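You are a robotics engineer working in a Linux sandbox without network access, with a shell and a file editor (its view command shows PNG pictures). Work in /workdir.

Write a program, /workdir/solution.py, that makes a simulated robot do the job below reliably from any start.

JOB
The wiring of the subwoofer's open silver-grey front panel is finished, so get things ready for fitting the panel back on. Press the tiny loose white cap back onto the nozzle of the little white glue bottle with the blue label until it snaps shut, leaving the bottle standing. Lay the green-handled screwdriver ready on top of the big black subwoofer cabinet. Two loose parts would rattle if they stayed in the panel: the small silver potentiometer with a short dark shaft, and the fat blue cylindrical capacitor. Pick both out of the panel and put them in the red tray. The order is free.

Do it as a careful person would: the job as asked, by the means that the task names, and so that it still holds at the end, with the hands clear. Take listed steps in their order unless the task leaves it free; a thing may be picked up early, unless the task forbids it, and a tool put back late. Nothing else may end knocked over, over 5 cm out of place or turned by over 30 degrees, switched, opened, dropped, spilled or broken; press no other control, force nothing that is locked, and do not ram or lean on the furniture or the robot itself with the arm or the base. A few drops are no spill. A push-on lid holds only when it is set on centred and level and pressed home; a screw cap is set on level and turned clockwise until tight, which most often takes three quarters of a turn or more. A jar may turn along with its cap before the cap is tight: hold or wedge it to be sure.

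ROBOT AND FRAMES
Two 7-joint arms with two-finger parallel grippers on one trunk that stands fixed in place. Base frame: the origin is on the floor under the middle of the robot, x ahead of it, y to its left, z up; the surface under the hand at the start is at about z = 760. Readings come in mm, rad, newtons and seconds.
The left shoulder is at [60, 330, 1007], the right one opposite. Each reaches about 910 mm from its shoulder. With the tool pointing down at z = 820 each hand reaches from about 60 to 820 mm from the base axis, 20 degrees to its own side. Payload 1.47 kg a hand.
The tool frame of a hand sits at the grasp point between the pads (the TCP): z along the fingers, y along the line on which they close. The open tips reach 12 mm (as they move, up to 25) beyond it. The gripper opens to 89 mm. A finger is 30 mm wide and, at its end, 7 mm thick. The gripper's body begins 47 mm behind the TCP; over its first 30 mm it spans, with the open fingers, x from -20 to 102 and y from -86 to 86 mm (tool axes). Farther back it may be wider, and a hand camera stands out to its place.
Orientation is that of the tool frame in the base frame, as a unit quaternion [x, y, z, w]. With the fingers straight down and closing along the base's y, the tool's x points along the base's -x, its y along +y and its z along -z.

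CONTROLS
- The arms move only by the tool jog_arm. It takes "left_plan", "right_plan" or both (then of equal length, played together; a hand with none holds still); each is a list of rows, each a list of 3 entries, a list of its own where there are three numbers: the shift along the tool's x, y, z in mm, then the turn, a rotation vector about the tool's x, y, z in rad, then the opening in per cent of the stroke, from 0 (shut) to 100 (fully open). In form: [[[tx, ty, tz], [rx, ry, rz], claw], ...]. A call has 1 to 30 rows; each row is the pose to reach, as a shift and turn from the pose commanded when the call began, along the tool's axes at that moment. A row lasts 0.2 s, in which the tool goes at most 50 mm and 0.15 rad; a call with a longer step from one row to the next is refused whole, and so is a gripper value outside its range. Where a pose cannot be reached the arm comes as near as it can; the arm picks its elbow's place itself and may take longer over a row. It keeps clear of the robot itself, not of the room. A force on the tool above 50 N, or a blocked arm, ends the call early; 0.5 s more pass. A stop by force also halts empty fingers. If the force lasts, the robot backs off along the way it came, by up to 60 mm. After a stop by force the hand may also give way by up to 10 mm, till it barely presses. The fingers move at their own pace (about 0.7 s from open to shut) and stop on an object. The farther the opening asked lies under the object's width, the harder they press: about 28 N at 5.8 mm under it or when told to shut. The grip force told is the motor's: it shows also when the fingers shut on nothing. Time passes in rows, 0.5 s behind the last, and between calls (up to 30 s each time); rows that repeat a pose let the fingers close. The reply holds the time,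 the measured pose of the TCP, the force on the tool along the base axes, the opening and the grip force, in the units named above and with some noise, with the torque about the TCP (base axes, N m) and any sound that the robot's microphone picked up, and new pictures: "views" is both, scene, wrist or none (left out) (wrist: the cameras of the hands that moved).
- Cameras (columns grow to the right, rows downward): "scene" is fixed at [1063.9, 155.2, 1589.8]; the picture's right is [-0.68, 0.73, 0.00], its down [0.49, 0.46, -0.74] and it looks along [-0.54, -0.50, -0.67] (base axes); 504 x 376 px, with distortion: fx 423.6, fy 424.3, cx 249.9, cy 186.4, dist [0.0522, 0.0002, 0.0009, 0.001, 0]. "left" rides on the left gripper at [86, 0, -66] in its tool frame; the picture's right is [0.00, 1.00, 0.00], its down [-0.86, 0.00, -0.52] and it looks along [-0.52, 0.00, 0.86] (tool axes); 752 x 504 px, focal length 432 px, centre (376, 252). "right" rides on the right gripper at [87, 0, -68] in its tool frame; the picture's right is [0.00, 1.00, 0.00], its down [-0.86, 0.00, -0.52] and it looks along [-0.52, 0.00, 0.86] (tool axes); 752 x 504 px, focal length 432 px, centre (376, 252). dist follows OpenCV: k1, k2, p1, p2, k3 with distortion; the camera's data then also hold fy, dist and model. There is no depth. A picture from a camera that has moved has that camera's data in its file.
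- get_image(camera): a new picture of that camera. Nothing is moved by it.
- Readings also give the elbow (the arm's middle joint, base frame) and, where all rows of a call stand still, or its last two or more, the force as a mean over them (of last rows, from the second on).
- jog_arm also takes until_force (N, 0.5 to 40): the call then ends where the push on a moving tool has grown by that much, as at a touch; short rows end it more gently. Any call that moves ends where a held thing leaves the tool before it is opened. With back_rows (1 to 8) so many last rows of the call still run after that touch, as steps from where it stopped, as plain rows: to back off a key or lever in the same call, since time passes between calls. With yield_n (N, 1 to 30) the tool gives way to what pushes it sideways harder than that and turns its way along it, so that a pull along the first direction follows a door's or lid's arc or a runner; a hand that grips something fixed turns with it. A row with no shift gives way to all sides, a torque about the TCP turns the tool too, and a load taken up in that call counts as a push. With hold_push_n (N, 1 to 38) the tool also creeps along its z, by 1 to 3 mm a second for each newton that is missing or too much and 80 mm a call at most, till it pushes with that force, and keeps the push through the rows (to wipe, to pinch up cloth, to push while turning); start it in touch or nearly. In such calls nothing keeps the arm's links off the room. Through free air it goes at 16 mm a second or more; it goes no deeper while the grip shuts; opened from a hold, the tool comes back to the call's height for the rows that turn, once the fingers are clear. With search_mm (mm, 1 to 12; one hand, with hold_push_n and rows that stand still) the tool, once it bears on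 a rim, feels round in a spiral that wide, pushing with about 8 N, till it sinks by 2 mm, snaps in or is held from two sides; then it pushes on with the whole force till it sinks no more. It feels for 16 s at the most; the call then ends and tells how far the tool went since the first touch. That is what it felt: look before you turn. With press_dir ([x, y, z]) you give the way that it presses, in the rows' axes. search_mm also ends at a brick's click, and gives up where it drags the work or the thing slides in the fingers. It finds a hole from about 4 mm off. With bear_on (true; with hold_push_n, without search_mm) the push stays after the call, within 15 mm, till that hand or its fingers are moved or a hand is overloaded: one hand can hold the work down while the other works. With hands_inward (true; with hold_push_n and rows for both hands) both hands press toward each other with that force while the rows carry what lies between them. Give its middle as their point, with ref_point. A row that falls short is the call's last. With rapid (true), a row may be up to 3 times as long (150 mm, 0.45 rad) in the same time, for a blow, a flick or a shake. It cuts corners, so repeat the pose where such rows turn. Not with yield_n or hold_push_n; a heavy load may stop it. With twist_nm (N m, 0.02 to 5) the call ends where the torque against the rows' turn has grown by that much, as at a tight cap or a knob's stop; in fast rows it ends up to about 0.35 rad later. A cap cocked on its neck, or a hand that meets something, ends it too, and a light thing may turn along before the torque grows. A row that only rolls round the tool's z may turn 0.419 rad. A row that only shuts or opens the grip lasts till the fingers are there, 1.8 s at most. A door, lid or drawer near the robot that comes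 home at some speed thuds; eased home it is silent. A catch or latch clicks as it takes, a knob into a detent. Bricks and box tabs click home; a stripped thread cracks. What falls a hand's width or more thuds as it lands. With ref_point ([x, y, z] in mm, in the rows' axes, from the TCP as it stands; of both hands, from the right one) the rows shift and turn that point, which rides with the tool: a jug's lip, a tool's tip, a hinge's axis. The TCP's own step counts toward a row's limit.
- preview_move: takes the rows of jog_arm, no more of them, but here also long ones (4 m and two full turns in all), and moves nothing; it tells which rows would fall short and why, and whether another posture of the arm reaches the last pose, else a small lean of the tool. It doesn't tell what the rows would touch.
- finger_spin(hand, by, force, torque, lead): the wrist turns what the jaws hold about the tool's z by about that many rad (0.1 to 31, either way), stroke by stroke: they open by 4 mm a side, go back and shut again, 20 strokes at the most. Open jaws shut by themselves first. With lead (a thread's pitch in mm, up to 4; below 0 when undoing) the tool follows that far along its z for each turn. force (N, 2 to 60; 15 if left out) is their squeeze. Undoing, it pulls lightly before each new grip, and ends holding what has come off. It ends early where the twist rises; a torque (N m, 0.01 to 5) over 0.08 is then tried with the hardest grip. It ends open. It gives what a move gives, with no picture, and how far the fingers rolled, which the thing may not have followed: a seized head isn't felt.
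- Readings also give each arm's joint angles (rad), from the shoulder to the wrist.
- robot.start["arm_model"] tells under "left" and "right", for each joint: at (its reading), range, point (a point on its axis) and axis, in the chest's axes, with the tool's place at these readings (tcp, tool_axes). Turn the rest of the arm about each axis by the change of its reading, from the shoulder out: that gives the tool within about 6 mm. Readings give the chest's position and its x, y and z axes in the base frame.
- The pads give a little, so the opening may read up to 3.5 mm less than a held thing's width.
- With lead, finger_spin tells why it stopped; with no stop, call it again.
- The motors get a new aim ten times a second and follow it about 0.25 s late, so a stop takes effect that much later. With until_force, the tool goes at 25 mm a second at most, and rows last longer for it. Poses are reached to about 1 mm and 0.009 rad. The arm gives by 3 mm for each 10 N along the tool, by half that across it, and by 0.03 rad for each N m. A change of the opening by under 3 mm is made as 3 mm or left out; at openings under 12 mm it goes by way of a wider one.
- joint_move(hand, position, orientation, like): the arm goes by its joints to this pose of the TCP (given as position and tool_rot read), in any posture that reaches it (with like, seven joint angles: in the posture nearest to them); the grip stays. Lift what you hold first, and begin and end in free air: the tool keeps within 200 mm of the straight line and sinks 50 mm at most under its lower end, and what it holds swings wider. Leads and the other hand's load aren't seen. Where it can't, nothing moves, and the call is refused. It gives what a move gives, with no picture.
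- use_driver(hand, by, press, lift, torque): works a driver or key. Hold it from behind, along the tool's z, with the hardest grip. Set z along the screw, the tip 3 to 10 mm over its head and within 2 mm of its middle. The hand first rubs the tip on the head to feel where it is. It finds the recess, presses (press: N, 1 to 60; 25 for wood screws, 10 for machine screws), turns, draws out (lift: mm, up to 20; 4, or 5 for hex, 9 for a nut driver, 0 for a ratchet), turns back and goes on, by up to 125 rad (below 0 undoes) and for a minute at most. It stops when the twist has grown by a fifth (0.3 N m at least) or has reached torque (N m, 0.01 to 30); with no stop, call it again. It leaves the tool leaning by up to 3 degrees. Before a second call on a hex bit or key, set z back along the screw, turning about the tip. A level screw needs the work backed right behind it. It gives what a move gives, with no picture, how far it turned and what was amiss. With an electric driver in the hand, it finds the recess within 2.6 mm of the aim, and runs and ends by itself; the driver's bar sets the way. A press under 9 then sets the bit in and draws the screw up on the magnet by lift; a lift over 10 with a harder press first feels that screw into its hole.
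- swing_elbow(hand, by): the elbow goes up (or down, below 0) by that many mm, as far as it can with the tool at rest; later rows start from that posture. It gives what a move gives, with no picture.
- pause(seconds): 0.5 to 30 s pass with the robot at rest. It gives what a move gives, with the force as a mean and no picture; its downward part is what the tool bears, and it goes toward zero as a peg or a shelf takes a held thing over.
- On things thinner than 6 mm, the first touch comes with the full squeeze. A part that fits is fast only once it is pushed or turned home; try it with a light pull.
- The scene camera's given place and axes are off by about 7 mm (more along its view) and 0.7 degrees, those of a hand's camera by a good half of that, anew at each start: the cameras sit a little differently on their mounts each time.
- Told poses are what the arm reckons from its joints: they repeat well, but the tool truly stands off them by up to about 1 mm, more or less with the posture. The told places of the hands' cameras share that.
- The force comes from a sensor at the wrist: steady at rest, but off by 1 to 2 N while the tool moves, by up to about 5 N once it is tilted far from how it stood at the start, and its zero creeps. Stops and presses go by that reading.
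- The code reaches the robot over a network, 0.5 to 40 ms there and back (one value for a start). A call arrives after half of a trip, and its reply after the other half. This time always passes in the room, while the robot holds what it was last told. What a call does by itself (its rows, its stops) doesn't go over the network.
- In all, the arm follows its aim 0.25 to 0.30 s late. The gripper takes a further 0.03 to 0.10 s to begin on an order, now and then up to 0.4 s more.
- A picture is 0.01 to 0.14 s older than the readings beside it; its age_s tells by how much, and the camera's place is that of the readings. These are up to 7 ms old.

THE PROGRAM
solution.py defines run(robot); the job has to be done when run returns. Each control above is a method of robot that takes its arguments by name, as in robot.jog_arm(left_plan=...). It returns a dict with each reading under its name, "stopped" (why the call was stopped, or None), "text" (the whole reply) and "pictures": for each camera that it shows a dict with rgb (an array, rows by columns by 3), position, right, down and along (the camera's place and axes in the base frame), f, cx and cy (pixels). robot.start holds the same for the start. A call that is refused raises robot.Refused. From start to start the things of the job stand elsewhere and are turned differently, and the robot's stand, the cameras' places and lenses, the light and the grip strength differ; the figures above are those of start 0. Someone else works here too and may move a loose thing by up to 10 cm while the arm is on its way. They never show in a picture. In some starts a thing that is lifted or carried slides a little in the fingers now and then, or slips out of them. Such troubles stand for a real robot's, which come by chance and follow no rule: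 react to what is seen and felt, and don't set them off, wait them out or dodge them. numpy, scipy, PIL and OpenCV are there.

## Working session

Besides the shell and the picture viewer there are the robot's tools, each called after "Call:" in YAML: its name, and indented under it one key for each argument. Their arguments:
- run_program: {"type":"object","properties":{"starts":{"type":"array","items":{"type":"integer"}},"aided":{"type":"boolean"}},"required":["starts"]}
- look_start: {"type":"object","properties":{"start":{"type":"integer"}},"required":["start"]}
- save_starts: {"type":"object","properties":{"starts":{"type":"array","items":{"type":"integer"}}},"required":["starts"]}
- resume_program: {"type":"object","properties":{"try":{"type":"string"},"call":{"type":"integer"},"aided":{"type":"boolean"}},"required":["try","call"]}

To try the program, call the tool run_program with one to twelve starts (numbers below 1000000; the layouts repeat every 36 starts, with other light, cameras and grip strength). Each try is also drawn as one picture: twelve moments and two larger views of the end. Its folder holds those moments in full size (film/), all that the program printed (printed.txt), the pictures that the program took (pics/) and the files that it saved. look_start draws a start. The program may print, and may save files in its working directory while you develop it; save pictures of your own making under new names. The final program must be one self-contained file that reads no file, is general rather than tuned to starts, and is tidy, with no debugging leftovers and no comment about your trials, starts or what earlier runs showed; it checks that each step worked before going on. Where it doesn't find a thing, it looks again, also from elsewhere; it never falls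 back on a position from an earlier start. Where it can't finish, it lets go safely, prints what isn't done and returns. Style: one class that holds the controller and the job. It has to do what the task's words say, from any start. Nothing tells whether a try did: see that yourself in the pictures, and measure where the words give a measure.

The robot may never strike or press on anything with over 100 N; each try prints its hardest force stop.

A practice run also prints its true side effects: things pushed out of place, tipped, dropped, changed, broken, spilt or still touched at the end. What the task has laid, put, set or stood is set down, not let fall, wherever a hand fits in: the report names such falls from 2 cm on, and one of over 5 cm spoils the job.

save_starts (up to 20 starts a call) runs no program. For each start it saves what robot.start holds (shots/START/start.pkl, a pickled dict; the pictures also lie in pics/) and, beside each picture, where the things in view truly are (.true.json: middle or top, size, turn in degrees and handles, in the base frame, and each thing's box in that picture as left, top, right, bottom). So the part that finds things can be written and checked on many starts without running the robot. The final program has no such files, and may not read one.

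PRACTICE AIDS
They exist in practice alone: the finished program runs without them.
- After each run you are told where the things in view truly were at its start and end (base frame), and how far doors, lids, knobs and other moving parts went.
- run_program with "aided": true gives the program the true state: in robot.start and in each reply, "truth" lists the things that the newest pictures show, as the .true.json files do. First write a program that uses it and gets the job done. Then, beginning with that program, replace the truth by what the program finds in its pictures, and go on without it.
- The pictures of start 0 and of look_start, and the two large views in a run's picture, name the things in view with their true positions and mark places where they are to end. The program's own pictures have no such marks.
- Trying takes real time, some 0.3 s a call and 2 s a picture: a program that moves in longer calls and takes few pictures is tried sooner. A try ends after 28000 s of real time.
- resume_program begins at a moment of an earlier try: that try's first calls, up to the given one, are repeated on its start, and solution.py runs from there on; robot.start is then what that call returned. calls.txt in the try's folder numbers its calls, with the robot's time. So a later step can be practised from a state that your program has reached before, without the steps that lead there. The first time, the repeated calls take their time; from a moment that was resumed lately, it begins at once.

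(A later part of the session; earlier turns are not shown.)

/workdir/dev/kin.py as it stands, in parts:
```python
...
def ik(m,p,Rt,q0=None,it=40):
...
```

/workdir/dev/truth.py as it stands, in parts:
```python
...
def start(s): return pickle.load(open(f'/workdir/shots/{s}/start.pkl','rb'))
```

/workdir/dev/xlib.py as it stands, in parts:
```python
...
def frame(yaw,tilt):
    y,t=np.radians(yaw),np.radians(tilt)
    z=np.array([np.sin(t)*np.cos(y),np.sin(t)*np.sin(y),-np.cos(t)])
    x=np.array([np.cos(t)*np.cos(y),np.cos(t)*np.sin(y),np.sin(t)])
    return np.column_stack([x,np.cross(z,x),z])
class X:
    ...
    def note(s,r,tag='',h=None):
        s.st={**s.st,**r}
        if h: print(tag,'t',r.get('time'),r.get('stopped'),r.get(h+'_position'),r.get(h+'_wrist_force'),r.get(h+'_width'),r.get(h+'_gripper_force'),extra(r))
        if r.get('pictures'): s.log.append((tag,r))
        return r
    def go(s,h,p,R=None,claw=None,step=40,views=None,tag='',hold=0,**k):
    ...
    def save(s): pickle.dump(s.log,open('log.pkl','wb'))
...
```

```bash
cd /workdir/runs; F="s/stopped in row [0-9]* (.* hand): the force.*tool got \[/STOP [/; s/{'stopped in.*got'/{/; s/\.0\b//g"; grep -A3 '^touch' 005*/printed.txt | sed "$F" | paste - - - - - | sed 's/  */ /g' | cut -c1-260; grep -v ' T ' 005*/printed.txt | grep -B1 '^press' | paste - - | awk 'NR%2==0||/snap/'; sed "$F" 006*/printed.txt | cut -c1-200
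```

```text
005_start0/printed.txt:touch (1.5, 0) t 18.9 STOP [560.9, -496, 888.5] [-0.1, 0, 0.5] 9.6 27.9 {'stopped in row 6 (right hand)': "the force on the tool changed by as much as was asked; the commanded pose now lies on the row's line, as far along as the tool got
005_start0/printed.txt:touch (-1.5, 0) t 26.3 STOP [557.8, -495.8, 880.1] [-0.1, 0, 0.5] 9.6 28 {'stopped in row 14 (right hand)': "the force on the tool changed by as much as was asked; the commanded pose now lies on the row's line, as far along as the tool g
005_start0/printed.txt:touch (0, 1.5) t 32.4 STOP [559.2, -494.7, 888.8] [0.1, 0.4, 0.6] 9.6 27.9 {'stopped in row 7 (right hand)': "the force on the tool changed by as much as was asked; the commanded pose now lies on the row's line, as far along as the tool 
005_start0/printed.txt:touch (0, -1.5) t 38.4 STOP [559.2, -497.5, 888.6] [0, 0.1, 0.8] 9.6 28.1 {'stopped in row 7 (right hand)': "the force on the tool changed by as much as was asked; the commanded pose now lies on the row's line, as far along as the tool g
005_start0/printed.txt:touch (2.5, 0) t 44.5 STOP [561.4, -496, 888.7] [-0.1, -0.2, 0.5] 9.6 27.7 {'stopped in row 7 (right hand)': "the force on the tool changed by as much as was asked; the commanded pose now lies on the row's line, as far along as the tool 
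005_start0/printed.txt:touch (-2.5, 0) t 50.4 STOP [556.8, -496.4, 888.6] [-0.2, 0.1, 0.4] 9.6 28.3 {'stopped in row 6 (right hand)': "the force on the tool changed by as much as was asked; the commanded pose now lies on the row's line, as far along as the too
005_start0/printed.txt:touch (0, 2.5) t 56.4 STOP [559.2, -493.5, 888.9] [0, -0.1, 0.6] 9.6 28.3 {'stopped in row 7 (right hand)': "the force on the tool changed by as much as was asked; the commanded pose now lies on the row's line, as far along as the tool g
005_start0/printed.txt:touch (0, -2.5) t 62.1 STOP [559.4, -498.9, 888.6] [0, 0, 0.4] 9.6 28.1 {'stopped in row 6 (right hand)': "the force on the tool changed by as much as was asked; the commanded pose now lies on the row's line, as far along as the tool got
005_start0/printed.txt:touch (3.3, 0) t 67.9 STOP [562, -496.3, 888.6] [-0.2, 0.1, 0.6] 9.6 28.2 {'stopped in row 6 (right hand)': "the force on the tool changed by as much as was asked; the commanded pose now lies on the row's line, as far along as the tool g
005_start0/printed.txt:touch (-3.3, 0) t 73.7 STOP [555.8, -495.8, 888.5] [-0.1, 0.3, 0.4] 9.6 27.6 {'stopped in row 6 (right hand)': "the force on the tool changed by as much as was asked; the commanded pose now lies on the row's line, as far along as the too
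005_start0/printed.txt:touch (0, 3.3) t 79.8 STOP [559.7, -492.7, 888.8] [-0.2, 0.1, 0.7] 9.6 28 {'stopped in row 7 (right hand)': "the force on the tool changed by as much as was asked; the commanded pose now lies on the row's line, as far along as the tool g
005_start0/printed.txt:touch (0, -3.3) t 85.7 STOP [558.9, -499, 888.6] [-0.2, -0.1, 0.4] 9.6 27.7 {'stopped in row 7 (right hand)': "the force on the tool changed by as much as was asked; the commanded pose now lies on the row's line, as far along as the tool
005_start0/printed.txt:touch (4.2, 0) t 91.6 STOP [563.5, -496.7, 888.7] [-0.2, -0.1, 0.4] 9.6 27.5 {'stopped in row 6 (right hand)': "the force on the tool changed by as much as was asked; the commanded pose now lies on the row's line, as far along as the too
005_start0/printed.txt:touch (-4.2, 0) t 97.5 STOP [554.9, -496.2, 888.6] [-0.1, 0, 0.7] 9.6 27.9 {'stopped in row 7 (right hand)': "the force on the tool changed by as much as was asked; the commanded pose now lies on the row's line, as far along as the tool 
005_start0/printed.txt:touch t 103.4 STOP [559.4, -496.4, 888.5] [-0.4, -0.1, 0.6] 9.6 27.5 {'stopped in row 6 (right hand)': "the force on the tool changed by as much as was asked; the commanded pose now lies on the row's line, as far along as the tool got"}	
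005_start17/printed.txt:touch t 24.7 STOP [834.4, 40.2, 882.1] [-0.8, 0.5, 0.6] 9.6 27.6 {'stopped in row 16 (left hand)': "the force on the tool changed by as much as was asked; the commanded pose now lies on the row's line, as far along as the tool got"}	005sed: can't read 006*/printed.txt: No such file or directory
```

```bash
cd /workdir/runs; cat > ../dev/short.sh <<'E'
sed -E "s/\{'stopped in row[^\"]*\"[^\"]*\"/{/; s/stopped in row [0-9]+ \([a-z]+ hand\): the force on the tool changed[^[]*/STOP /; s/\.0\b//g; s/ +/ /g; s/instant glue //; s/'stops so far'/ss/" "$@"
E
chmod +x ../dev/short.sh; ../dev/short.sh 005_start0/printed.txt | grep -A3 '^touch (' | head -20; ../dev/short.sh 005_start0/printed.txt | sed -n '/^touch t/,$p' | head -52;  ../dev/short.sh 005_start17/printed.txt | head -100
```

```text
touch (1.5, 0) t 18.9 STOP [560.9, -496, 888.5] [-0.1, 0, 0.5] 9.6 27.9 {}
 err [ 0.46 0. 12.5 ]
 T bottle [559, -505, 811] 118 0 [760, 861]
 T glue cap [561, -505, 868] -90 0 [861, 874]
--
touch (-1.5, 0) t 26.3 STOP [557.8, -495.8, 880.1] [-0.1, 0, 0.5] 9.6 28 {}
 err [0.33 0.23 4.09]
 T bottle [558, -504, 811] 118 0 [760, 861]
 T glue cap [558, -504, 859] -90 0 [853, 866]
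--
touch (0, 1.5) t 32.4 STOP [559.2, -494.7, 888.8] [0.1, 0.4, 0.6] 9.6 27.9 {}
 err [ 0.26 -0.2 12.8 ]
 T bottle [557, -504, 811] 118 0 [760, 861]
 T glue cap [559, -503, 868] -90 0 [861, 874]
--
touch (0, -1.5) t 38.4 STOP [559.2, -497.5, 888.6] [0, 0.1, 0.8] 9.6 28.1 {}
 err [ 0.23 0.03 12.59]
 T bottle [558, -504, 811] 118 0 [760, 861]
 T glue cap [559, -506, 868] -90 0 [861, 874]
--
touch t 103.4 STOP [559.4, -496.4, 888.5] [-0.4, -0.1, 0.6] 9.6 27.5 {}
 err [ 0.34 -0.28 12.45]
 T bottle [558, -504, 811] 118 0 [760, 861]
 T glue cap [559, -505, 867] -90 1 [861, 874]
 [0. 0. 0.] [0. 0. 0.] [ 0.006 0.003 -0. ]
press t 104.6 None [559.8, -496.4, 888.5] [-0.6, 0.3, 3.1] 9.6 27.7 {}
 [-0.46 0.06 -0.03] [ 0. 0. -2.] [ 0.003 0. -0. ]
press t 105.8 None [559.6, -496.5, 888.5] [-0.2, 0.5, 5.7] 9.6 27.6 {}
 [-0.29 0.13 -0.01] [-0.5 0.1 -4. ] [ 0.004 -0.001 -0. ]
press t 106.9 None [559.8, -496.7, 888.5] [-1.1, 0.8, 8.6] 9.6 27.8 {}
 T bottle [558, -504, 811] 118 0 [760, 861]
 T glue cap [560, -505, 867] -90 0 [861, 874]
 [-0.55 0.39 -0.04] [-0.7 0.2 -6. ] [ 0.001 -0.004 -0. ]
press t 108.1 None [560.2, -496.7, 888.5] [-0.8, 0.2, 11.3] 9.6 27.8 {}
 [-1.01 0.45 -0.06] [-1.3 0.6 -8. ] [-0.001 -0.007 -0. ]
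press t 109.2 None [560.4, -496.6, 888.5] [-1, -0.1, 13.6] 9.6 27.9 {}
 [-1.24 0.38 -0.08] [ -2.3 1. -10. ] [-0.003 -0.008 -0. ]
press t 110.4 None [559.9, -496.3, 888.4] [0.7, -0.7, 15.7] 9.6 27.4 {}
 T bottle [558, -504, 811] 118 0 [760, 861]
 T glue cap [560, -505, 868] -90 1 [861, 874]
 [-0.86 0.14 -0. ] [ -3.5 1.4 -12. ] [-0.006 -0.014 -0. ]
press t 111.6 None [559.5, -496.2, 888.8] [0.5, -0.1, 18.3] 9.6 28 {}
 [-0.52 0.04 -0.4 ] [ -4.4 1.5 -14. ] [-0.006 -0.017 -0. ]
press t 112.7 None [559.6, -496.3, 888.7] [-0.4, 0.4, 21.2] 9.6 28.2 {}
 [-0.62 0.14 -0.3 ] [ -4.9 1.6 -16. ] [-0.006 -0.017 -0. ]
press t 113.9 None [559.7, -496.3, 888.6] [-0.1, -0.2, 23.5] 9.6 27.8 {}
 T bottle [558, -504, 811] 118 0 [760, 861]
 T glue cap [560, -505, 867] -90 0 [861, 874]
 [-0.77 0.2 -0.23] [ -5.5 1.7 -18. ] [-0.008 -0.02 -0. ]
press t 115 None [559.6, -496.8, 887.8] [0.4, 0.3, 24.2] 9.6 28 {}
 [-0.73 0.7 0.57] [ -6.3 1.9 -20. ] [-0.008 -0.023 -0. ]
press t 116.2 None [554.1, -494.9, 871.8] [0.4, -0.9, 4.8] 9.2 27.4 {'heard': 'snap'}
 [ 5.15 -1.35 16.64] [ -7. 2.6 -22. ] [-0.001 -0.004 -0. ]
press t 117.4 None [558.9, -495.8, 871.8] [-2.4, 0.5, 11.2] 9.2 28 {}
 T bottle [558, -504, 811] 118 1 [760, 862]
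 T glue cap [559, -505, 858] -90 4 [851, 865]
 [ 0.44 -0.45 16.64] [ -1.9 1.3 -24. ] [-0.001 -0.001 -0.003]
press t 118.5 None [559.6, -496.8, 872] [-2.3, 0.8, 13.3] 9.2 28 {}
 [-0.35 0.58 16.42] [ -1.5 0.8 -26. ] [-0.003 -0.006 -0.003]
press t 119.7 None [560, -496, 872] [-2.5, 0.9, 16.1] 9.2 28.1 {}
 [-0.77 -0.16 16.4 ] [ -1.8 1.4 -28. ] [-0.006 -0.006 -0.001]
press t 120.9 None [560.1, -496.2, 872] [-2.8, 1.4, 18.9] 9.2 27.8 {}
 T bottle [560, -504, 811] 117 2 [760, 862]
 T glue cap [560, -505, 858] -90 4 [851, 865]
 [-1. 0.04 16.4 ] [ -2.6 1.2 -30. ] [-0.006 -0.011 -0. ]
press t 122 None [559.5, -496.3, 871.9] [-3.1, 2.2, 21.6] 9.2 28 {}
 [-0.43 0.17 16.48] [ -3.6 1.3 -32. ] [-0.007 -0.013 -0. ]
press t 123.2 None [560.1, -496, 871.7] [-3.6, 2, 24.3] 9.2 27.5 {}
 [-1.09 -0.07 16.66] [ -4. 1.4 -34. ] [-0.01 -0.016 -0. ]
press t 124.4 None [558.8, -495.3, 869.7] [-3.5, 2.8, 24.8] 9.2 27.7 {}
 T bottle [559, -504, 811] 117 0 [760, 861]
 T glue cap [559, -504, 858] -90 2 [851, 864]
park t 3 None [300.6, -399.3, 1200.5] [-0.1, -0.1, -0.3] 88.9 0 {}
[[ 0.50029145 0.76330151 -0.01040926 0.85175831 -0.03502412 0.89948133
 0.07168865]] [3.90720866e-13]
jm t 6.5 None [760.5, -40.3, 1089.3] [-0.7, 0.8, -0.5] 88.9 0.1 {}
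[0.506, 0.763, -0.021, 0.853, -0.033, 0.899, 0.073]
p t 7.5 None [760.3, -40.3, 1089.6] [-0.8, 0.5, -0.4] 88.9 0.1 {}
hover t 10.1 None [759.7, -42.5, 819.3] [-0.8, 0.6, -0.4] 16.9 0.2 {}
 err [-0.54 -1.82 -0.27]
 T bottle [838, 39, 811] 78 0 [760, 861]
 T glue cap [764, -42, 766] -45 0 [760, 773]
 T red test probe [795, -98, 766] 135 9 [756, 776]
 T black test probe [809, -90, 766] 135 4 [757, 776]
down t 13.2 None [759.8, -41, 789.7] [-0.6, 0.6, -0.2] 16.9 0.1 {}
 err [-0.44 -0.29 0.13]
close t 14.6 None [760.2, -40.7, 790] [-0.6, 0.6, -0.2] 9.6 28 {}
 err [0.14 0.17 0.45]
 T bottle [838, 39, 811] 78 0 [760, 861]
 T glue cap [764, -42, 767] -45 0 [760, 773]
 T red test probe [795, -98, 766] 135 9 [756, 776]
 T black test probe [809, -90, 766] 135 4 [757, 776]
lift t 16.5 None [760.8, -41.1, 919.1] [-0.8, 0.6, -0.2] 9.6 28 {}
 err [ 0.65 -0.24 -0.47]
above t 18.3 None [834, 41.3, 908.4] [-0.6, 0.5, -0.2] 9.6 28.2 {}
 err [-0.22 0.51 -0.48]
 T bottle [838, 39, 811] 78 0 [760, 861]
 T glue cap [838, 40, 885] -45 0 [879, 892]
near t 19.7 None [834, 40.1, 894.4] [-0.7, 0.6, -0.4] 9.6 27.9 {}
 err [-0.18 -0.71 0.53]
near t 21 None [834.5, 41.1, 893.4] [-0.7, 0.6, -0.4] 9.6 27.7 {}
 err [ 0.32 0.28 -0.47]
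touch t 24.7 STOP [834.4, 40.2, 882.1] [-0.8, 0.5, 0.6] 9.6 27.6 {}
 err [ 0.34 -0.44 4.24]
 T bottle [838, 39, 811] 78 0 [760, 861]
 T glue cap [838, 39, 859] -47 2 [852, 866]
 [0. 0. 0.] [0. 0. 0.] [ 0.006 -0.004 0.004]
press t 25.9 None [834.1, 40.5, 881.9] [-0.7, 0.4, 2.5] 9.6 28.1 {}
 [ 0.29 -0.3 0.2 ] [ 0. 0. -2.] [ 0.006 -0.004 0.004]
press t 27 None [834.5, 40.4, 881.8] [-1.2, 0.5, 4.1] 9.6 27.7 {}
 [-0.16 -0.19 0.29] [ 0.3 -0.3 -4. ] [ 0.006 -0.006 0.004]
press t 28.2 None [835.1, 40.3, 881.7] [-1.3, 0.6, 5.6] 9.6 28.1 {}
 T bottle [838, 39, 811] 78 1 [760, 861]
 T glue cap [839, 39, 859] -47 3 [852, 866]
 [-0.83 -0.02 0.37] [ 0.1 -0.5 -6. ] [ 0.003 -0.009 0.004]
press t 29.3 None [834.2, 40.2, 880.7] [-1.4, 1.2, 6.4] 9.6 28 {'heard': 'snap'}
 [0.07 0.08 1.37] [-0.7 -0.5 -8. ] [ 0.003 -0.009 0.004]
press t 30.5 None [834.1, 40.3, 880.7] [-1.5, 1.2, 7.8] 9.6 28.1 {}
 [0.12 0.04 1.36] [ -0.6 -0.4 -10. ] [-0. -0.011 0.005]
press t 31.6 None [834.7, 40.2, 880.7] [-1.9, 1.3, 9.3] 9.6 27.9 {}
 T bottle [838, 39, 811] 78 0 [760, 861]
 T glue cap [838, 39, 858] -47 3 [851, 865]
 [-0.51 0.19 1.35] [ -0.5 -0.4 -12. ] [-0.002 -0.013 0.004]
press t 32.8 None [834.7, 40.2, 880.7] [-2.2, 1.1, 10.8] 9.6 27.9 {}
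 [-0.55 0.25 1.34] [ -1. -0.2 -14. ] [-0.005 -0.015 0.003]
press t 33.9 None [834.7, 40.2, 880.7] [-2.5, 1.2, 12.3] 9.6 27.4 {}
 [-0.6 0.26 1.33] [ -1.6 0.1 -16. ] [-0.005 -0.017 0.003]
press t 35.1 None [834.1, 40.4, 880.6] [-2.6, 0.7, 14.1] 9.6 28.2 {}
 T bottle [838, 39, 811] 78 0 [760, 861]
 T glue cap [838, 39, 858] -47 3 [851, 865]
 [-0.08 0.08 1.41] [ -2.2 0.3 -18. ] [-0.006 -0.02 0.004]
press t 36.2 None [834.7, 40.2, 880.7] [-2.8, 1.2, 15.6] 9.6 28.3 {}
 [-0.75 0.25 1.3 ] [ -2.2 0.4 -20. ] [-0.005 -0.023 0.006]
press t 37.4 None [834.2, 40.4, 880.6] [-2.9, 0.7, 17.4] 9.6 27.9 {}
 [-0.28 0.11 1.39] [ -3. 0.7 -22. ] [-0.007 -0.025 0.005]
press t 38.5 None [834.6, 40.3, 880.6] [-3.1, 0.9, 18.8] 9.6 28.1 {}
 T bottle [839, 39, 811] 78 0 [760, 861]
 T glue cap [839, 39, 858] -47 3 [851, 865]
 [-0.72 0.22 1.38] [ -3.3 0.8 -24. ] [-0.008 -0.026 0.006]
press t 39.7 None [834.1, 40.4, 880.5] [-2.7, 1.2, 20.3] 9.6 27.6 {}
 [-0.32 0.14 1.46] [ -4. 1. -26.] [-0.009 -0.031 0.005]
press t 40.8 None [834.2, 40.4, 880.4] [-3, 1.4, 22] 9.6 28.6 {}
 [-0.46 0.15 1.55] [ -4.3 1.1 -28. ] [-0.009 -0.033 0.006]
press t 42 None [834.1, 40.4, 880.3] [-1.9, 0.6, 23.1] 9.6 28.1 {}
 T bottle [839, 39, 811] 78 0 [760, 861]
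 T glue cap [838, 39, 858] -47 3 [851, 865]
 [-0.45 0.21 1.62] [ -4.8 1.3 -30. ] [-0.012 -0.036 0.005]
press t 43.1 None [833.9, 40.6, 880.2] [-1, -0.1, 24.3] 9.6 28.2 {}
 [-0.34 0.08 1.7 ] [ -5.2 1.5 -32. ] [-0.015 -0.04 0.004]
press t 44.3 None [834.2, 40.4, 879.4] [-1.6, 0, 25.8] 9.6 27.4 {}
 [-0.68 0.29 2.49] [ -5.6 1.6 -34. ] [-0.015 -0.042 0.004]
press t 45.9 stopped in row 3 (left hand): the arm was blocked; the commanded pose is now the measured one [834, 40.6, 879.4] [-1.3, 0.5, 2.3] 9.6 27.8 {ss: 1, 'stopped in row 3 (left hand)': 'the arm was blocked; the commanded pose is now the measured one'}
 T bottle [839, 39, 811] 78 0 [760, 861]
 T glue cap [839, 39, 858] -47 2 [851, 865]
 [-0.59 0.07 2.47] [ -6.2 1.8 -36. ] [-0.015 -0.047 0.006]
press t 47.1 None [834.5, 40.5, 879.4] [-1.8, 0.3, 3.9] 9.6 28.3 {ss: 1}
 [-1.12 0.23 2.46] [ -6.8 1.9 -38. ] [-0.017 -0.048 0.006]
press t 48.2 None [833.7, 40.7, 879.4] [-0.7, 0.5, 4.8] 9.6 27.6 {ss: 1}
 [-0.43 0. 2.43] [ -8. 2.1 -40. ] [-0.016 -0.053 0.006]
press t 49.3 None [833.7, 40.7, 879.4] [-0.7, 0.6, 6.2] 9.6 27.6 {ss: 1}
 T bottle [839, 39, 811] 78 0 [760, 861]
 T glue cap [838, 39, 858] -47 3 [851, 865]
 [-0.5 0.06 2.41] [ -8.4 2.1 -42. ] [-0.019 -0.056 0.006]
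press t 50.5 None [834.1, 40.6, 879.3] [-0.5, 0.6, 7.8] 9.6 27.8 {ss: 1}
 [-0.96 0.18 2.5 ] [ -8.9 2.2 -44. ] [-0.02 -0.059 0.008]
press t 51.6 None [833.5, 40.8, 879.4] [-0.4, 1, 9.4] 9.6 27.6 {ss: 1}
 [-0.45 -0.05 2.38] [ -9.8 2.4 -46. ] [-0.019 -0.063 0.009]
press t 52.8 None [833.4, 40.8, 879.3] [-0.3, 1, 10.8] 9.6 27.9 {ss: 1}
 T bottle [839, 39, 811] 78 0 [760, 861]
 T glue cap [838, 39, 858] -47 3 [851, 865]
 [-0.34 -0. 2.48] [-10.3 2.3 -48. ] [-0.021 -0.062 0.008]
press t 54 None [833.7, 40.7, 879.3] [-0.3, 1.2, 12.2] 9.6 27.5 {ss: 1}
```

```bash
cd /workdir/dev; cat > e4.py <<'E'
def run(robot):
    x=X(robot); x.log.append(('start',robot.start))
    T={t['name']:t for t in robot.start['truth']}
    sd=T['green screwdriver']; a=np.radians(sd['yaw']); u=np.array([np.cos(a),np.sin(a),0]); v=np.array([-u[1],u[0],0])
    cap=sd['centre']-25*u-40*v; handle=sd['centre']-42*u
    noz=np.array(T['instant glue bottle']['centre']); noz[2]=861
    C=np.array(T['blue capacitor']['centre']); pot=np.array(T['loose potentiometer']['centre']); tray=T['red scrap tray']; tray=np.array(tray.get('top',tray.get('centre'))); cab=T['subwoofer cabinet']['centre']+np.array([0,0,115.])
    h='left' if cap[1]>-200 else 'right'; m=robot.start['arm_model'][h]; o='left' if h=='right' else 'right'
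    Z=np.array([0,0,1.])
    def jm(h,p,R):
        q,e=ik(robot.start['arm_model'][h],p-[0,0,1007],R)
        r=x.note(robot.joint_move(hand=h,position=list(p),orientation=list(Rot.from_matrix(R).as_quat()),like=list(q[0])),'jm',h); print(q.round(2),r[h+'_joint angles'])
    def vp(t,dist,dyaw=0,tilts=(31,22,40,12,50,0,60,-10,70)):
        d=t-m['point'][0]; az=np.degrees(np.arctan2(d[1],d[0]))
        for tilt in tilts:
            R=frame(az+dyaw,tilt); p=t-R@np.array([-.518,0,.855])*dist-R@np.array([87,0,-67.])
            q,e=ik(m,p-[0,0,1007],R)
            if e[0]<.5 and .8<q[0,3]<2.6: break
        print('tilt',tilt); return p,R
    def triple(p,R,b,tag):
        x.go(h,p,R,tag=tag+'0',views='wrist',hold=2)
        out=np.cross(Z,R[:,1])
        x.go(h,p+b*(.7*R[:,1]-.7*out),R,tag=tag+'1',views='wrist',hold=2,step=25)
        x.go(h,p+b*(-.7*R[:,1]-.7*out),R,tag=tag+'2',views='wrist',hold=2,step=25)
    try:
        sg=1 if o=='left' else -1
        jm(o,np.array([300,sg*560,1200.]),frame(sg*45,0))
        mid=(C+handle)/2
        p,R=vp(mid,400); jm(h,p,R); triple(p,R,55,'s')
        x.go(h,*vp(mid,400,-70,(15,25,35,45,5)),tag='c0',views='wrist',hold=2)
        x.go(h,*vp(mid,400,70,(15,25,35,45,5)),tag='c1',views='wrist',hold=2)
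        x.go(h,*vp(cab,330,0,(45,55,65)),tag='cab',views='wrist',hold=2)
        x.go(h,*vp(tray,400),tag='tray',views='wrist',hold=2)
        p,R=vp((C+pot)/2,230); x.go(h,np.r_[p[:2],1100],R,tag='hi'); triple(p,R,30,'p')
        p,R=vp((cap+handle)/2,260); triple(p,R,30,'h')
        p,R=vp(noz,170); x.go(h,p,R,tag='n',views='wrist',hold=2)
    finally: x.save()
E
cat xlib.py kin.py e4.py > ../solution.py; sed -i "s/if h: print(tag,/if h and (r.get('stopped') or tag=='jm'): print(tag,/" ../solution.py
```

```text
(no output)
```

Call:
run_program:
  starts: [4,5,7,12,17,20,22,33]
  aided: true

```text
start 4: the program ran to its end; ended at 38 s after 17 calls; force stops 0; side effects: none; picture: runs/006_start4/film.png
truly, at the start (base frame, mm): instant glue bottle middle [660.0, -511.0, 811.0], turned 104.0 degrees; green screwdriver middle [600.0, -495.0, 774.0], turned -90.0 degrees; subwoofer cabinet middle [923.0, -276.0, 880.0], turned -78.0 degrees; loose potentiometer middle [656.0, -276.0, 783.0], turned -90.0 degrees; red scrap tray top [620.0, 20.0, 763.0], turned -90.0 degrees; blue capacitor middle [644.0, -357.0, 784.0], turned 0.0 degrees
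truly, at the end (base frame, mm): instant glue bottle middle [660.0, -511.0, 811.0], turned 104.0 degrees; green screwdriver middle [600.0, -495.0, 774.0], turned -90.0 degrees; subwoofer cabinet middle [923.0, -276.0, 880.0], turned -78.0 degrees; loose potentiometer middle [656.0, -276.0, 783.0], turned -90.0 degrees; red scrap tray top [620.0, 20.0, 763.0], turned -90.0 degrees; blue capacitor middle [644.0, -357.0, 784.0], turned 0.0 degrees; glue cap middle [560.0, -470.0, 766.0], turned -90.0 degrees; black test probe middle [558.0, -536.0, 766.0], turned 90.0 degrees; red test probe middle [543.0, -531.0, 766.0], turned 90.0 degrees; lilac signal wire middle [677.0, -366.0, 796.0]; lilac signal wire middle [682.0, -367.0, 796.0]; lilac signal wire middle [686.0, -369.0, 797.0]; spare player module middle [754.0, -483.0, 769.0], turned -55.0 degrees; red test lead middle [627.0, -616.0, 755.0]; black test lead middle [622.0, -621.0, 754.0]; cross-head screwdriver middle [690.0, -635.0, 776.0], turned -148.0 degrees
jm t 3.4 None [299.7, 560.2, 1200.2] [0.0, -0.1, 0.1] 88.7 0.1 {}
[[-0.76 -0.39 -0.    1.74  0.    1.79  0.02]] [-0.731, -0.382, -0.024, 1.738, -0.007, 1.791, 0.033]
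tilt 31
jm t 7.0 None [583.6, -400.3, 1076.4] [0.1, 0.2, -0.1] 88.7 0.0 {}
[[-0.13 -0.21 -0.    2.16  0.    0.65 -0.  ]] [-0.155, -0.213, 0.019, 2.164, 0.012, 0.648, -0.014]
tilt 15
tilt 15
tilt 45
tilt 31
tilt 31
tilt 31
tilt 31

start 5: the program ran to its end; ended at 39 s after 17 calls; force stops 0; side effects: none; picture: runs/006_start5/film.png
truly, at the start (base frame, mm): instant glue bottle middle [427.0, -474.0, 811.0], turned 54.0 degrees; green screwdriver middle [350.0, -495.0, 774.0], turned -90.0 degrees; subwoofer cabinet middle [673.0, -276.0, 880.0], turned -78.0 degrees; loose potentiometer middle [406.0, -276.0, 783.0], turned -90.0 degrees; red scrap tray top [370.0, 20.0, 763.0], turned -90.0 degrees; blue capacitor middle [394.0, -357.0, 784.0], turned 0.0 degrees; red solder spool middle [392.0, -78.0, 800.0], turned 110.0 degrees; lilac signal wire middle [427.0, -366.0, 796.0]; ribbon cable wire middle [511.0, -275.0, 833.0]; ribbon cable wire middle [507.0, -269.0, 831.0]; lilac signal wire middle [432.0, -367.0, 796.0]; ribbon cable wire middle [510.0, -273.0, 832.0]; ribbon cable wire middle [509.0, -271.0, 831.0]; lilac signal wire middle [436.0, -368.0, 797.0]
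truly, at the end (base frame, mm): instant glue bottle middle [427.0, -474.0, 811.0], turned 54.0 degrees; green screwdriver middle [350.0, -495.0, 774.0], turned -90.0 degrees; subwoofer cabinet middle [673.0, -276.0, 880.0], turned -78.0 degrees; loose potentiometer middle [406.0, -276.0, 783.0], turned -90.0 degrees; red scrap tray top [370.0, 20.0, 763.0], turned -90.0 degrees; blue capacitor middle [394.0, -357.0, 784.0], turned 0.0 degrees; lilac signal wire middle [436.0, -368.0, 797.0]; lilac signal wire middle [432.0, -367.0, 796.0]; lilac signal wire middle [427.0, -366.0, 796.0]; spare player module middle [504.0, -483.0, 769.0], turned -55.0 degrees; lilac wire middle [447.0, -334.0, 792.0]; glue cap middle [310.0, -470.0, 766.0], turned -90.0 degrees; lilac wire end middle [397.0, -341.0, 773.0], turned -166.0 degrees; pink rubber band middle [505.0, -568.0, 761.0], turned -142.0 degrees; cross-head screwdriver middle [440.0, -635.0, 776.0], turned -148.0 degrees; silver front panel middle [411.0, -317.0, 785.0], turned -105.0 degrees
jm t 3.2 None [300.0, 560.2, 1199.8] [0.1, -0.3, 0.1] 88.8 0.0 {}
[[-0.76 -0.39  0.    1.74 -0.    1.79  0.02]] [-0.728, -0.386, -0.028, 1.742, -0.007, 1.785, 0.037]
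tilt 22
jm t 6.7 None [380.5, -407.1, 1078.8] [0.0, 0.1, 0.0] 88.8 0.1 {}
[[-0.24 -0.84 -0.    2.52  0.    1.07 -0.  ]] [-0.229, -0.834, -0.003, 2.522, -0.007, 1.073, 0.005]
tilt 15
tilt 15
tilt 45
tilt 31
tilt 0
tilt 0
tilt 0

start 7: the program ran to its end; ended at 38 s after 17 calls; force stops 0; side effects: none; picture: runs/006_start7/film.png
truly, at the start (base frame, mm): instant glue bottle middle [750.0, 100.0, 811.0], turned 99.0 degrees; green screwdriver middle [704.0, 74.0, 774.0], turned -45.0 degrees; subwoofer cabinet middle [777.0, 457.0, 880.0], turned -33.0 degrees; loose potentiometer middle [588.0, 269.0, 783.0], turned -45.0 degrees; red scrap tray top [354.0, 453.0, 763.0], turned -45.0 degrees; blue capacitor middle [637.0, 203.0, 784.0], turned 45.0 degrees
truly, at the end (base frame, mm): instant glue bottle middle [750.0, 100.0, 811.0], turned 99.0 degrees; green screwdriver middle [704.0, 74.0, 774.0], turned -45.0 degrees; subwoofer cabinet middle [777.0, 457.0, 880.0], turned -33.0 degrees; loose potentiometer middle [588.0, 269.0, 783.0], turned -45.0 degrees; red scrap tray top [354.0, 453.0, 763.0], turned -45.0 degrees; blue capacitor middle [637.0, 203.0, 784.0], turned 45.0 degrees; lilac signal wire middle [667.0, 220.0, 796.0]; lilac signal wire middle [671.0, 222.0, 796.0]; lilac signal wire middle [675.0, 225.0, 797.0]; glue cap middle [658.0, 64.0, 766.0], turned -45.0 degrees; black test probe middle [703.0, 16.0, 766.0], turned 135.0 degrees; red test probe middle [689.0, 8.0, 766.0], turned 135.0 degrees; spare player module middle [804.0, 192.0, 769.0], turned -10.0 degrees; lilac wire end middle [628.0, 216.0, 773.0], turned -121.0 degrees; lilac wire middle [658.0, 257.0, 792.0]; silver front panel middle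 [620.0, 243.0, 785.0], turned -60.0 degrees
jm t 3.6 None [300.0, -560.6, 1200.5] [0.0, 0.0, -0.5] 88.8 0.0 {}
[[-0.76 -0.39  0.    1.74 -0.    1.79  0.02]] [-0.714, -0.384, -0.038, 1.738, -0.01, 1.787, 0.033]
tilt 31
jm t 7.0 None [619.2, 165.0, 1076.1] [0.1, -0.2, -0.3] 88.8 0.1 {}
[[ 0.29 -0.03 -0.    1.97  0.    0.66 -0.  ]] [0.342, -0.031, -0.054, 1.976, -0.002, 0.654, 0.003]
tilt 15
tilt 15
tilt 45
tilt 22
tilt 31
tilt 31
tilt 31

start 12: the program ran to its end; ended at 39 s after 17 calls; force stops 0; side effects: none; picture: runs/006_start12/film.png
truly, at the start (base frame, mm): instant glue bottle middle [755.0, 102.0, 811.0], turned 168.0 degrees; green screwdriver middle [739.0, 39.0, 774.0], turned -45.0 degrees; subwoofer cabinet middle [812.0, 422.0, 880.0], turned -32.0 degrees; loose potentiometer middle [624.0, 234.0, 783.0], turned -45.0 degrees; red scrap tray top [389.0, 417.0, 763.0], turned -45.0 degrees; blue capacitor middle [672.0, 168.0, 784.0], turned 45.0 degrees
truly, at the end (base frame, mm): instant glue bottle middle [755.0, 102.0, 811.0], turned 168.0 degrees; green screwdriver middle [739.0, 39.0, 774.0], turned -45.0 degrees; subwoofer cabinet middle [812.0, 422.0, 880.0], turned -32.0 degrees; loose potentiometer middle [624.0, 234.0, 783.0], turned -45.0 degrees; red scrap tray top [389.0, 417.0, 763.0], turned -45.0 degrees; blue capacitor middle [672.0, 168.0, 784.0], turned 45.0 degrees; lilac signal wire middle [702.0, 185.0, 796.0]; lilac signal wire middle [706.0, 187.0, 796.0]; lilac signal wire middle [710.0, 190.0, 797.0]; lilac wire middle [693.0, 222.0, 792.0]; lilac wire end middle [663.0, 181.0, 773.0], turned -121.0 degrees; silver front panel middle [656.0, 208.0, 785.0], turned -60.0 degrees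; glue cap middle [693.0, 29.0, 766.0], turned -45.0 degrees; spare player module middle [839.0, 157.0, 769.0], turned -10.0 degrees; black test probe middle [738.0, -19.0, 766.0], turned 135.0 degrees; ribbon cable wire middle [698.0, 309.0, 833.0]
jm t 3.6 None [299.8, -560.4, 1200.0] [0.1, -0.1, 0.2] 89.0 0.1 {}
[[-0.76 -0.39  0.    1.74  0.    1.79  0.02]] [-0.735, -0.384, -0.021, 1.74, -0.009, 1.789, 0.033]
tilt 31
jm t 7.0 None [654.2, 129.9, 1076.3] [-0.2, -0.8, -0.3] 89.0 0.0 {}
[[ 0.32  0.12 -0.    1.8  -0.    0.68  0.  ]] [0.326, 0.115, -0.002, 1.801, -0.003, 0.682, 0.003]
tilt 25
tilt 25
tilt 45
tilt 22
tilt 31
tilt 31
tilt 31

start 17: the program ran to its end; ended at 33 s after 17 calls; force stops 0; side effects: none; picture: runs/006_start17/film.png
truly, at the start (base frame, mm): instant glue bottle middle [838.0, 39.0, 811.0], turned 78.0 degrees; green screwdriver middle [810.0, -32.0, 774.0], turned -45.0 degrees; subwoofer cabinet middle [883.0, 351.0, 880.0], turned -33.0 degrees; loose potentiometer middle [694.0, 163.0, 783.0], turned -45.0 degrees; red scrap tray top [460.0, 346.0, 763.0], turned -45.0 degrees; blue capacitor middle [743.0, 97.0, 784.0], turned 45.0 degrees; red solder spool middle [544.0, 293.0, 800.0], turned 155.0 degrees
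truly, at the end (base frame, mm): instant glue bottle middle [838.0, 39.0, 811.0], turned 78.0 degrees; green screwdriver middle [810.0, -32.0, 774.0], turned -45.0 degrees; subwoofer cabinet middle [883.0, 351.0, 880.0], turned -33.0 degrees; loose potentiometer middle [694.0, 163.0, 783.0], turned -45.0 degrees; red scrap tray top [460.0, 346.0, 763.0], turned -45.0 degrees; blue capacitor middle [743.0, 97.0, 784.0], turned 45.0 degrees; lilac signal wire middle [777.0, 116.0, 796.0]; lilac signal wire middle [773.0, 114.0, 796.0]; lilac signal wire middle [781.0, 119.0, 797.0]; lilac wire middle [764.0, 151.0, 792.0]; lilac wire end middle [734.0, 110.0, 773.0], turned -121.0 degrees; silver front panel middle [727.0, 137.0, 785.0], turned -60.0 degrees; glue cap middle [764.0, -42.0, 766.0], turned -45.0 degrees; spare player module middle [910.0, 86.0, 769.0], turned -10.0 degrees; ribbon cable wire middle [768.0, 238.0, 833.0]; ribbon cable wire middle [766.0, 238.0, 832.0]
jm t 3.6 None [299.4, -560.4, 1200.3] [0.0, 0.1, 0.0] 88.9 0.0 {}
[[-0.76 -0.39 -0.    1.74  0.    1.79  0.02]] [-0.724, -0.387, -0.031, 1.742, -0.009, 1.785, 0.026]
tilt 31
jm t 7.2 None [726.0, 61.7, 1076.7] [-0.9, 0.7, 0.0] 88.9 0.0 {}
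[[ 0.38  0.45 -0.    1.34 -0.    0.81  0.  ]] [0.396, 0.449, -0.019, 1.342, 0.012, 0.808, -0.009]
tilt 5
tilt 5
tilt 45
tilt 22
tilt 31
tilt 31
tilt 31

start 20: the program ran to its end; ended at 38 s after 17 calls; force stops 0; side effects: none; picture: runs/006_start20/film.png
truly, at the start (base frame, mm): instant glue bottle middle [547.0, -487.0, 811.0], turned -42.0 degrees; green screwdriver middle [500.0, -495.0, 774.0], turned -90.0 degrees; subwoofer cabinet middle [823.0, -276.0, 880.0], turned -78.0 degrees; loose potentiometer middle [556.0, -276.0, 783.0], turned -90.0 degrees; red scrap tray top [520.0, 20.0, 763.0], turned -90.0 degrees; blue capacitor middle [544.0, -357.0, 784.0], turned 0.0 degrees
truly, at the end (base frame, mm): instant glue bottle middle [547.0, -487.0, 811.0], turned -42.0 degrees; green screwdriver middle [500.0, -495.0, 774.0], turned -90.0 degrees; subwoofer cabinet middle [823.0, -276.0, 880.0], turned -78.0 degrees; loose potentiometer middle [556.0, -276.0, 783.0], turned -90.0 degrees; red scrap tray top [520.0, 20.0, 763.0], turned -90.0 degrees; blue capacitor middle [544.0, -357.0, 784.0], turned 0.0 degrees; glue cap middle [460.0, -470.0, 766.0], turned -90.0 degrees; lilac signal wire middle [577.0, -366.0, 796.0]; lilac signal wire middle [582.0, -367.0, 796.0]; lilac signal wire middle [586.0, -368.0, 797.0]; black test probe middle [458.0, -536.0, 766.0], turned 90.0 degrees; red test probe middle [443.0, -531.0, 766.0], turned 90.0 degrees; spare player module middle [654.0, -483.0, 769.0], turned -55.0 degrees; lilac wire end middle [547.0, -341.0, 773.0], turned -166.0 degrees; lilac wire middle [597.0, -334.0, 792.0]; silver front panel middle [561.0, -317.0, 785.0], turned -105.0 degrees
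jm t 3.3 None [299.3, 560.3, 1199.8] [-0.4, 0.0, 0.0] 88.8 0.0 {}
[[-0.76 -0.39  0.    1.74 -0.    1.79  0.02]] [-0.726, -0.389, -0.028, 1.747, -0.01, 1.782, 0.035]
tilt 31
jm t 6.7 None [483.9, -399.1, 1077.0] [0.4, 0.5, 0.0] 88.8 0.0 {}
[[-0.16 -0.56  0.    2.45 -0.    0.71  0.  ]] [-0.171, -0.562, 0.007, 2.45, 0.009, 0.716, -0.007]
tilt 15
tilt 15
tilt 45
tilt 31
tilt 22
tilt 12
tilt 22

start 22: the program ran to its end; ended at 40 s after 17 calls; force stops 0; side effects: none; picture: runs/006_start22/film.png
truly, at the start (base frame, mm): instant glue bottle middle [735.0, 154.0, 811.0], turned -36.0 degrees; green screwdriver middle [704.0, 75.0, 774.0], turned -45.0 degrees; subwoofer cabinet middle [777.0, 457.0, 880.0], turned -32.0 degrees; loose potentiometer middle [588.0, 269.0, 783.0], turned -45.0 degrees; red scrap tray top [353.0, 453.0, 763.0], turned -45.0 degrees; blue capacitor middle [637.0, 204.0, 784.0], turned 45.0 degrees
truly, at the end (base frame, mm): instant glue bottle middle [735.0, 154.0, 811.0], turned -36.0 degrees; green screwdriver middle [704.0, 75.0, 774.0], turned -45.0 degrees; subwoofer cabinet middle [777.0, 457.0, 880.0], turned -32.0 degrees; blue capacitor middle [637.0, 204.0, 784.0], turned 45.0 degrees; lilac signal wire middle [671.0, 223.0, 796.0]; lilac signal wire middle [675.0, 225.0, 797.0]; lilac signal wire middle [667.0, 220.0, 796.0]; lilac wire middle [658.0, 257.0, 792.0]; lilac wire end middle [628.0, 216.0, 773.0], turned -121.0 degrees; silver front panel middle [620.0, 244.0, 785.0], turned -60.0 degrees; glue cap middle [658.0, 64.0, 766.0], turned -45.0 degrees; spare player module middle [804.0, 192.0, 769.0], turned -10.0 degrees; ribbon cable wire middle [662.0, 344.0, 833.0]; ribbon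 cable wire middle [660.0, 345.0, 832.0]; ribbon cable wire middle [657.0, 345.0, 831.0]; ribbon cable wire middle [655.0, 345.0, 831.0]
jm t 3.4 None [299.5, -559.8, 1199.9] [0.1, 0.3, 0.2] 88.8 0.1 {}
[[-0.76 -0.39 -0.    1.74 -0.    1.79  0.02]] [-0.728, -0.389, -0.024, 1.747, -0.01, 1.782, 0.037]
tilt 31
jm t 6.9 None [619.0, 165.0, 1076.7] [-0.6, -0.6, -0.3] 88.8 0.1 {}
[[ 0.29 -0.03 -0.    1.98  0.    0.66  0.  ]] [0.349, -0.031, -0.063, 1.976, 0.0, 0.656, -0.002]
tilt 15
tilt 15
tilt 45
tilt 22
tilt 31
tilt 31
tilt 31

start 33: the program ran to its end; ended at 39 s after 17 calls; force stops 0; side effects: none; picture: runs/006_start33/film.png
truly, at the start (base frame, mm): instant glue bottle middle [758.0, 83.0, 811.0], turned 28.0 degrees; green screwdriver middle [739.0, 39.0, 774.0], turned -45.0 degrees; subwoofer cabinet middle [812.0, 422.0, 880.0], turned -33.0 degrees; loose potentiometer middle [624.0, 233.0, 783.0], turned -45.0 degrees; red scrap tray top [389.0, 417.0, 763.0], turned -45.0 degrees; blue capacitor middle [672.0, 168.0, 784.0], turned 45.0 degrees
truly, at the end (base frame, mm): instant glue bottle middle [758.0, 83.0, 811.0], turned 28.0 degrees; green screwdriver middle [739.0, 39.0, 774.0], turned -45.0 degrees; subwoofer cabinet middle [812.0, 422.0, 880.0], turned -33.0 degrees; loose potentiometer middle [624.0, 233.0, 783.0], turned -45.0 degrees; red scrap tray top [389.0, 417.0, 763.0], turned -45.0 degrees; blue capacitor middle [672.0, 168.0, 784.0], turned 45.0 degrees; lilac signal wire middle [703.0, 185.0, 796.0]; lilac signal wire middle [706.0, 187.0, 796.0]; lilac signal wire middle [710.0, 189.0, 797.0]; glue cap middle [693.0, 28.0, 766.0], turned -45.0 degrees; lilac wire end middle [663.0, 181.0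, 773.0], turned -121.0 degrees; lilac wire middle [693.0, 222.0, 792.0]; silver front panel middle [656.0, 208.0, 785.0], turned -60.0 degrees; black test probe middle [738.0, -20.0, 766.0], turned 135.0 degrees; spare player module middle [839.0, 156.0, 769.0], turned -10.0 degrees; red test probe middle [724.0, -27.0, 766.0], turned 135.0 degrees
jm t 3.6 None [300.3, -559.9, 1200.3] [0.3, 0.0, -0.2] 88.8 0.1 {}
[[-0.76 -0.39  0.    1.74 -0.    1.79  0.02]] [-0.702, -0.382, -0.044, 1.737, -0.017, 1.791, 0.038]
tilt 31
jm t 7.1 None [654.5, 131.0, 1076.9] [-0.8, 0.1, 0.0] 88.8 0.1 {}
[[ 0.32  0.12  0.    1.8   0.    0.68 -0.  ]] [0.337, 0.115, -0.014, 1.803, 0.0, 0.681, 0.002]
tilt 25
tilt 25
tilt 45
tilt 22
tilt 31
tilt 31
tilt 31
```

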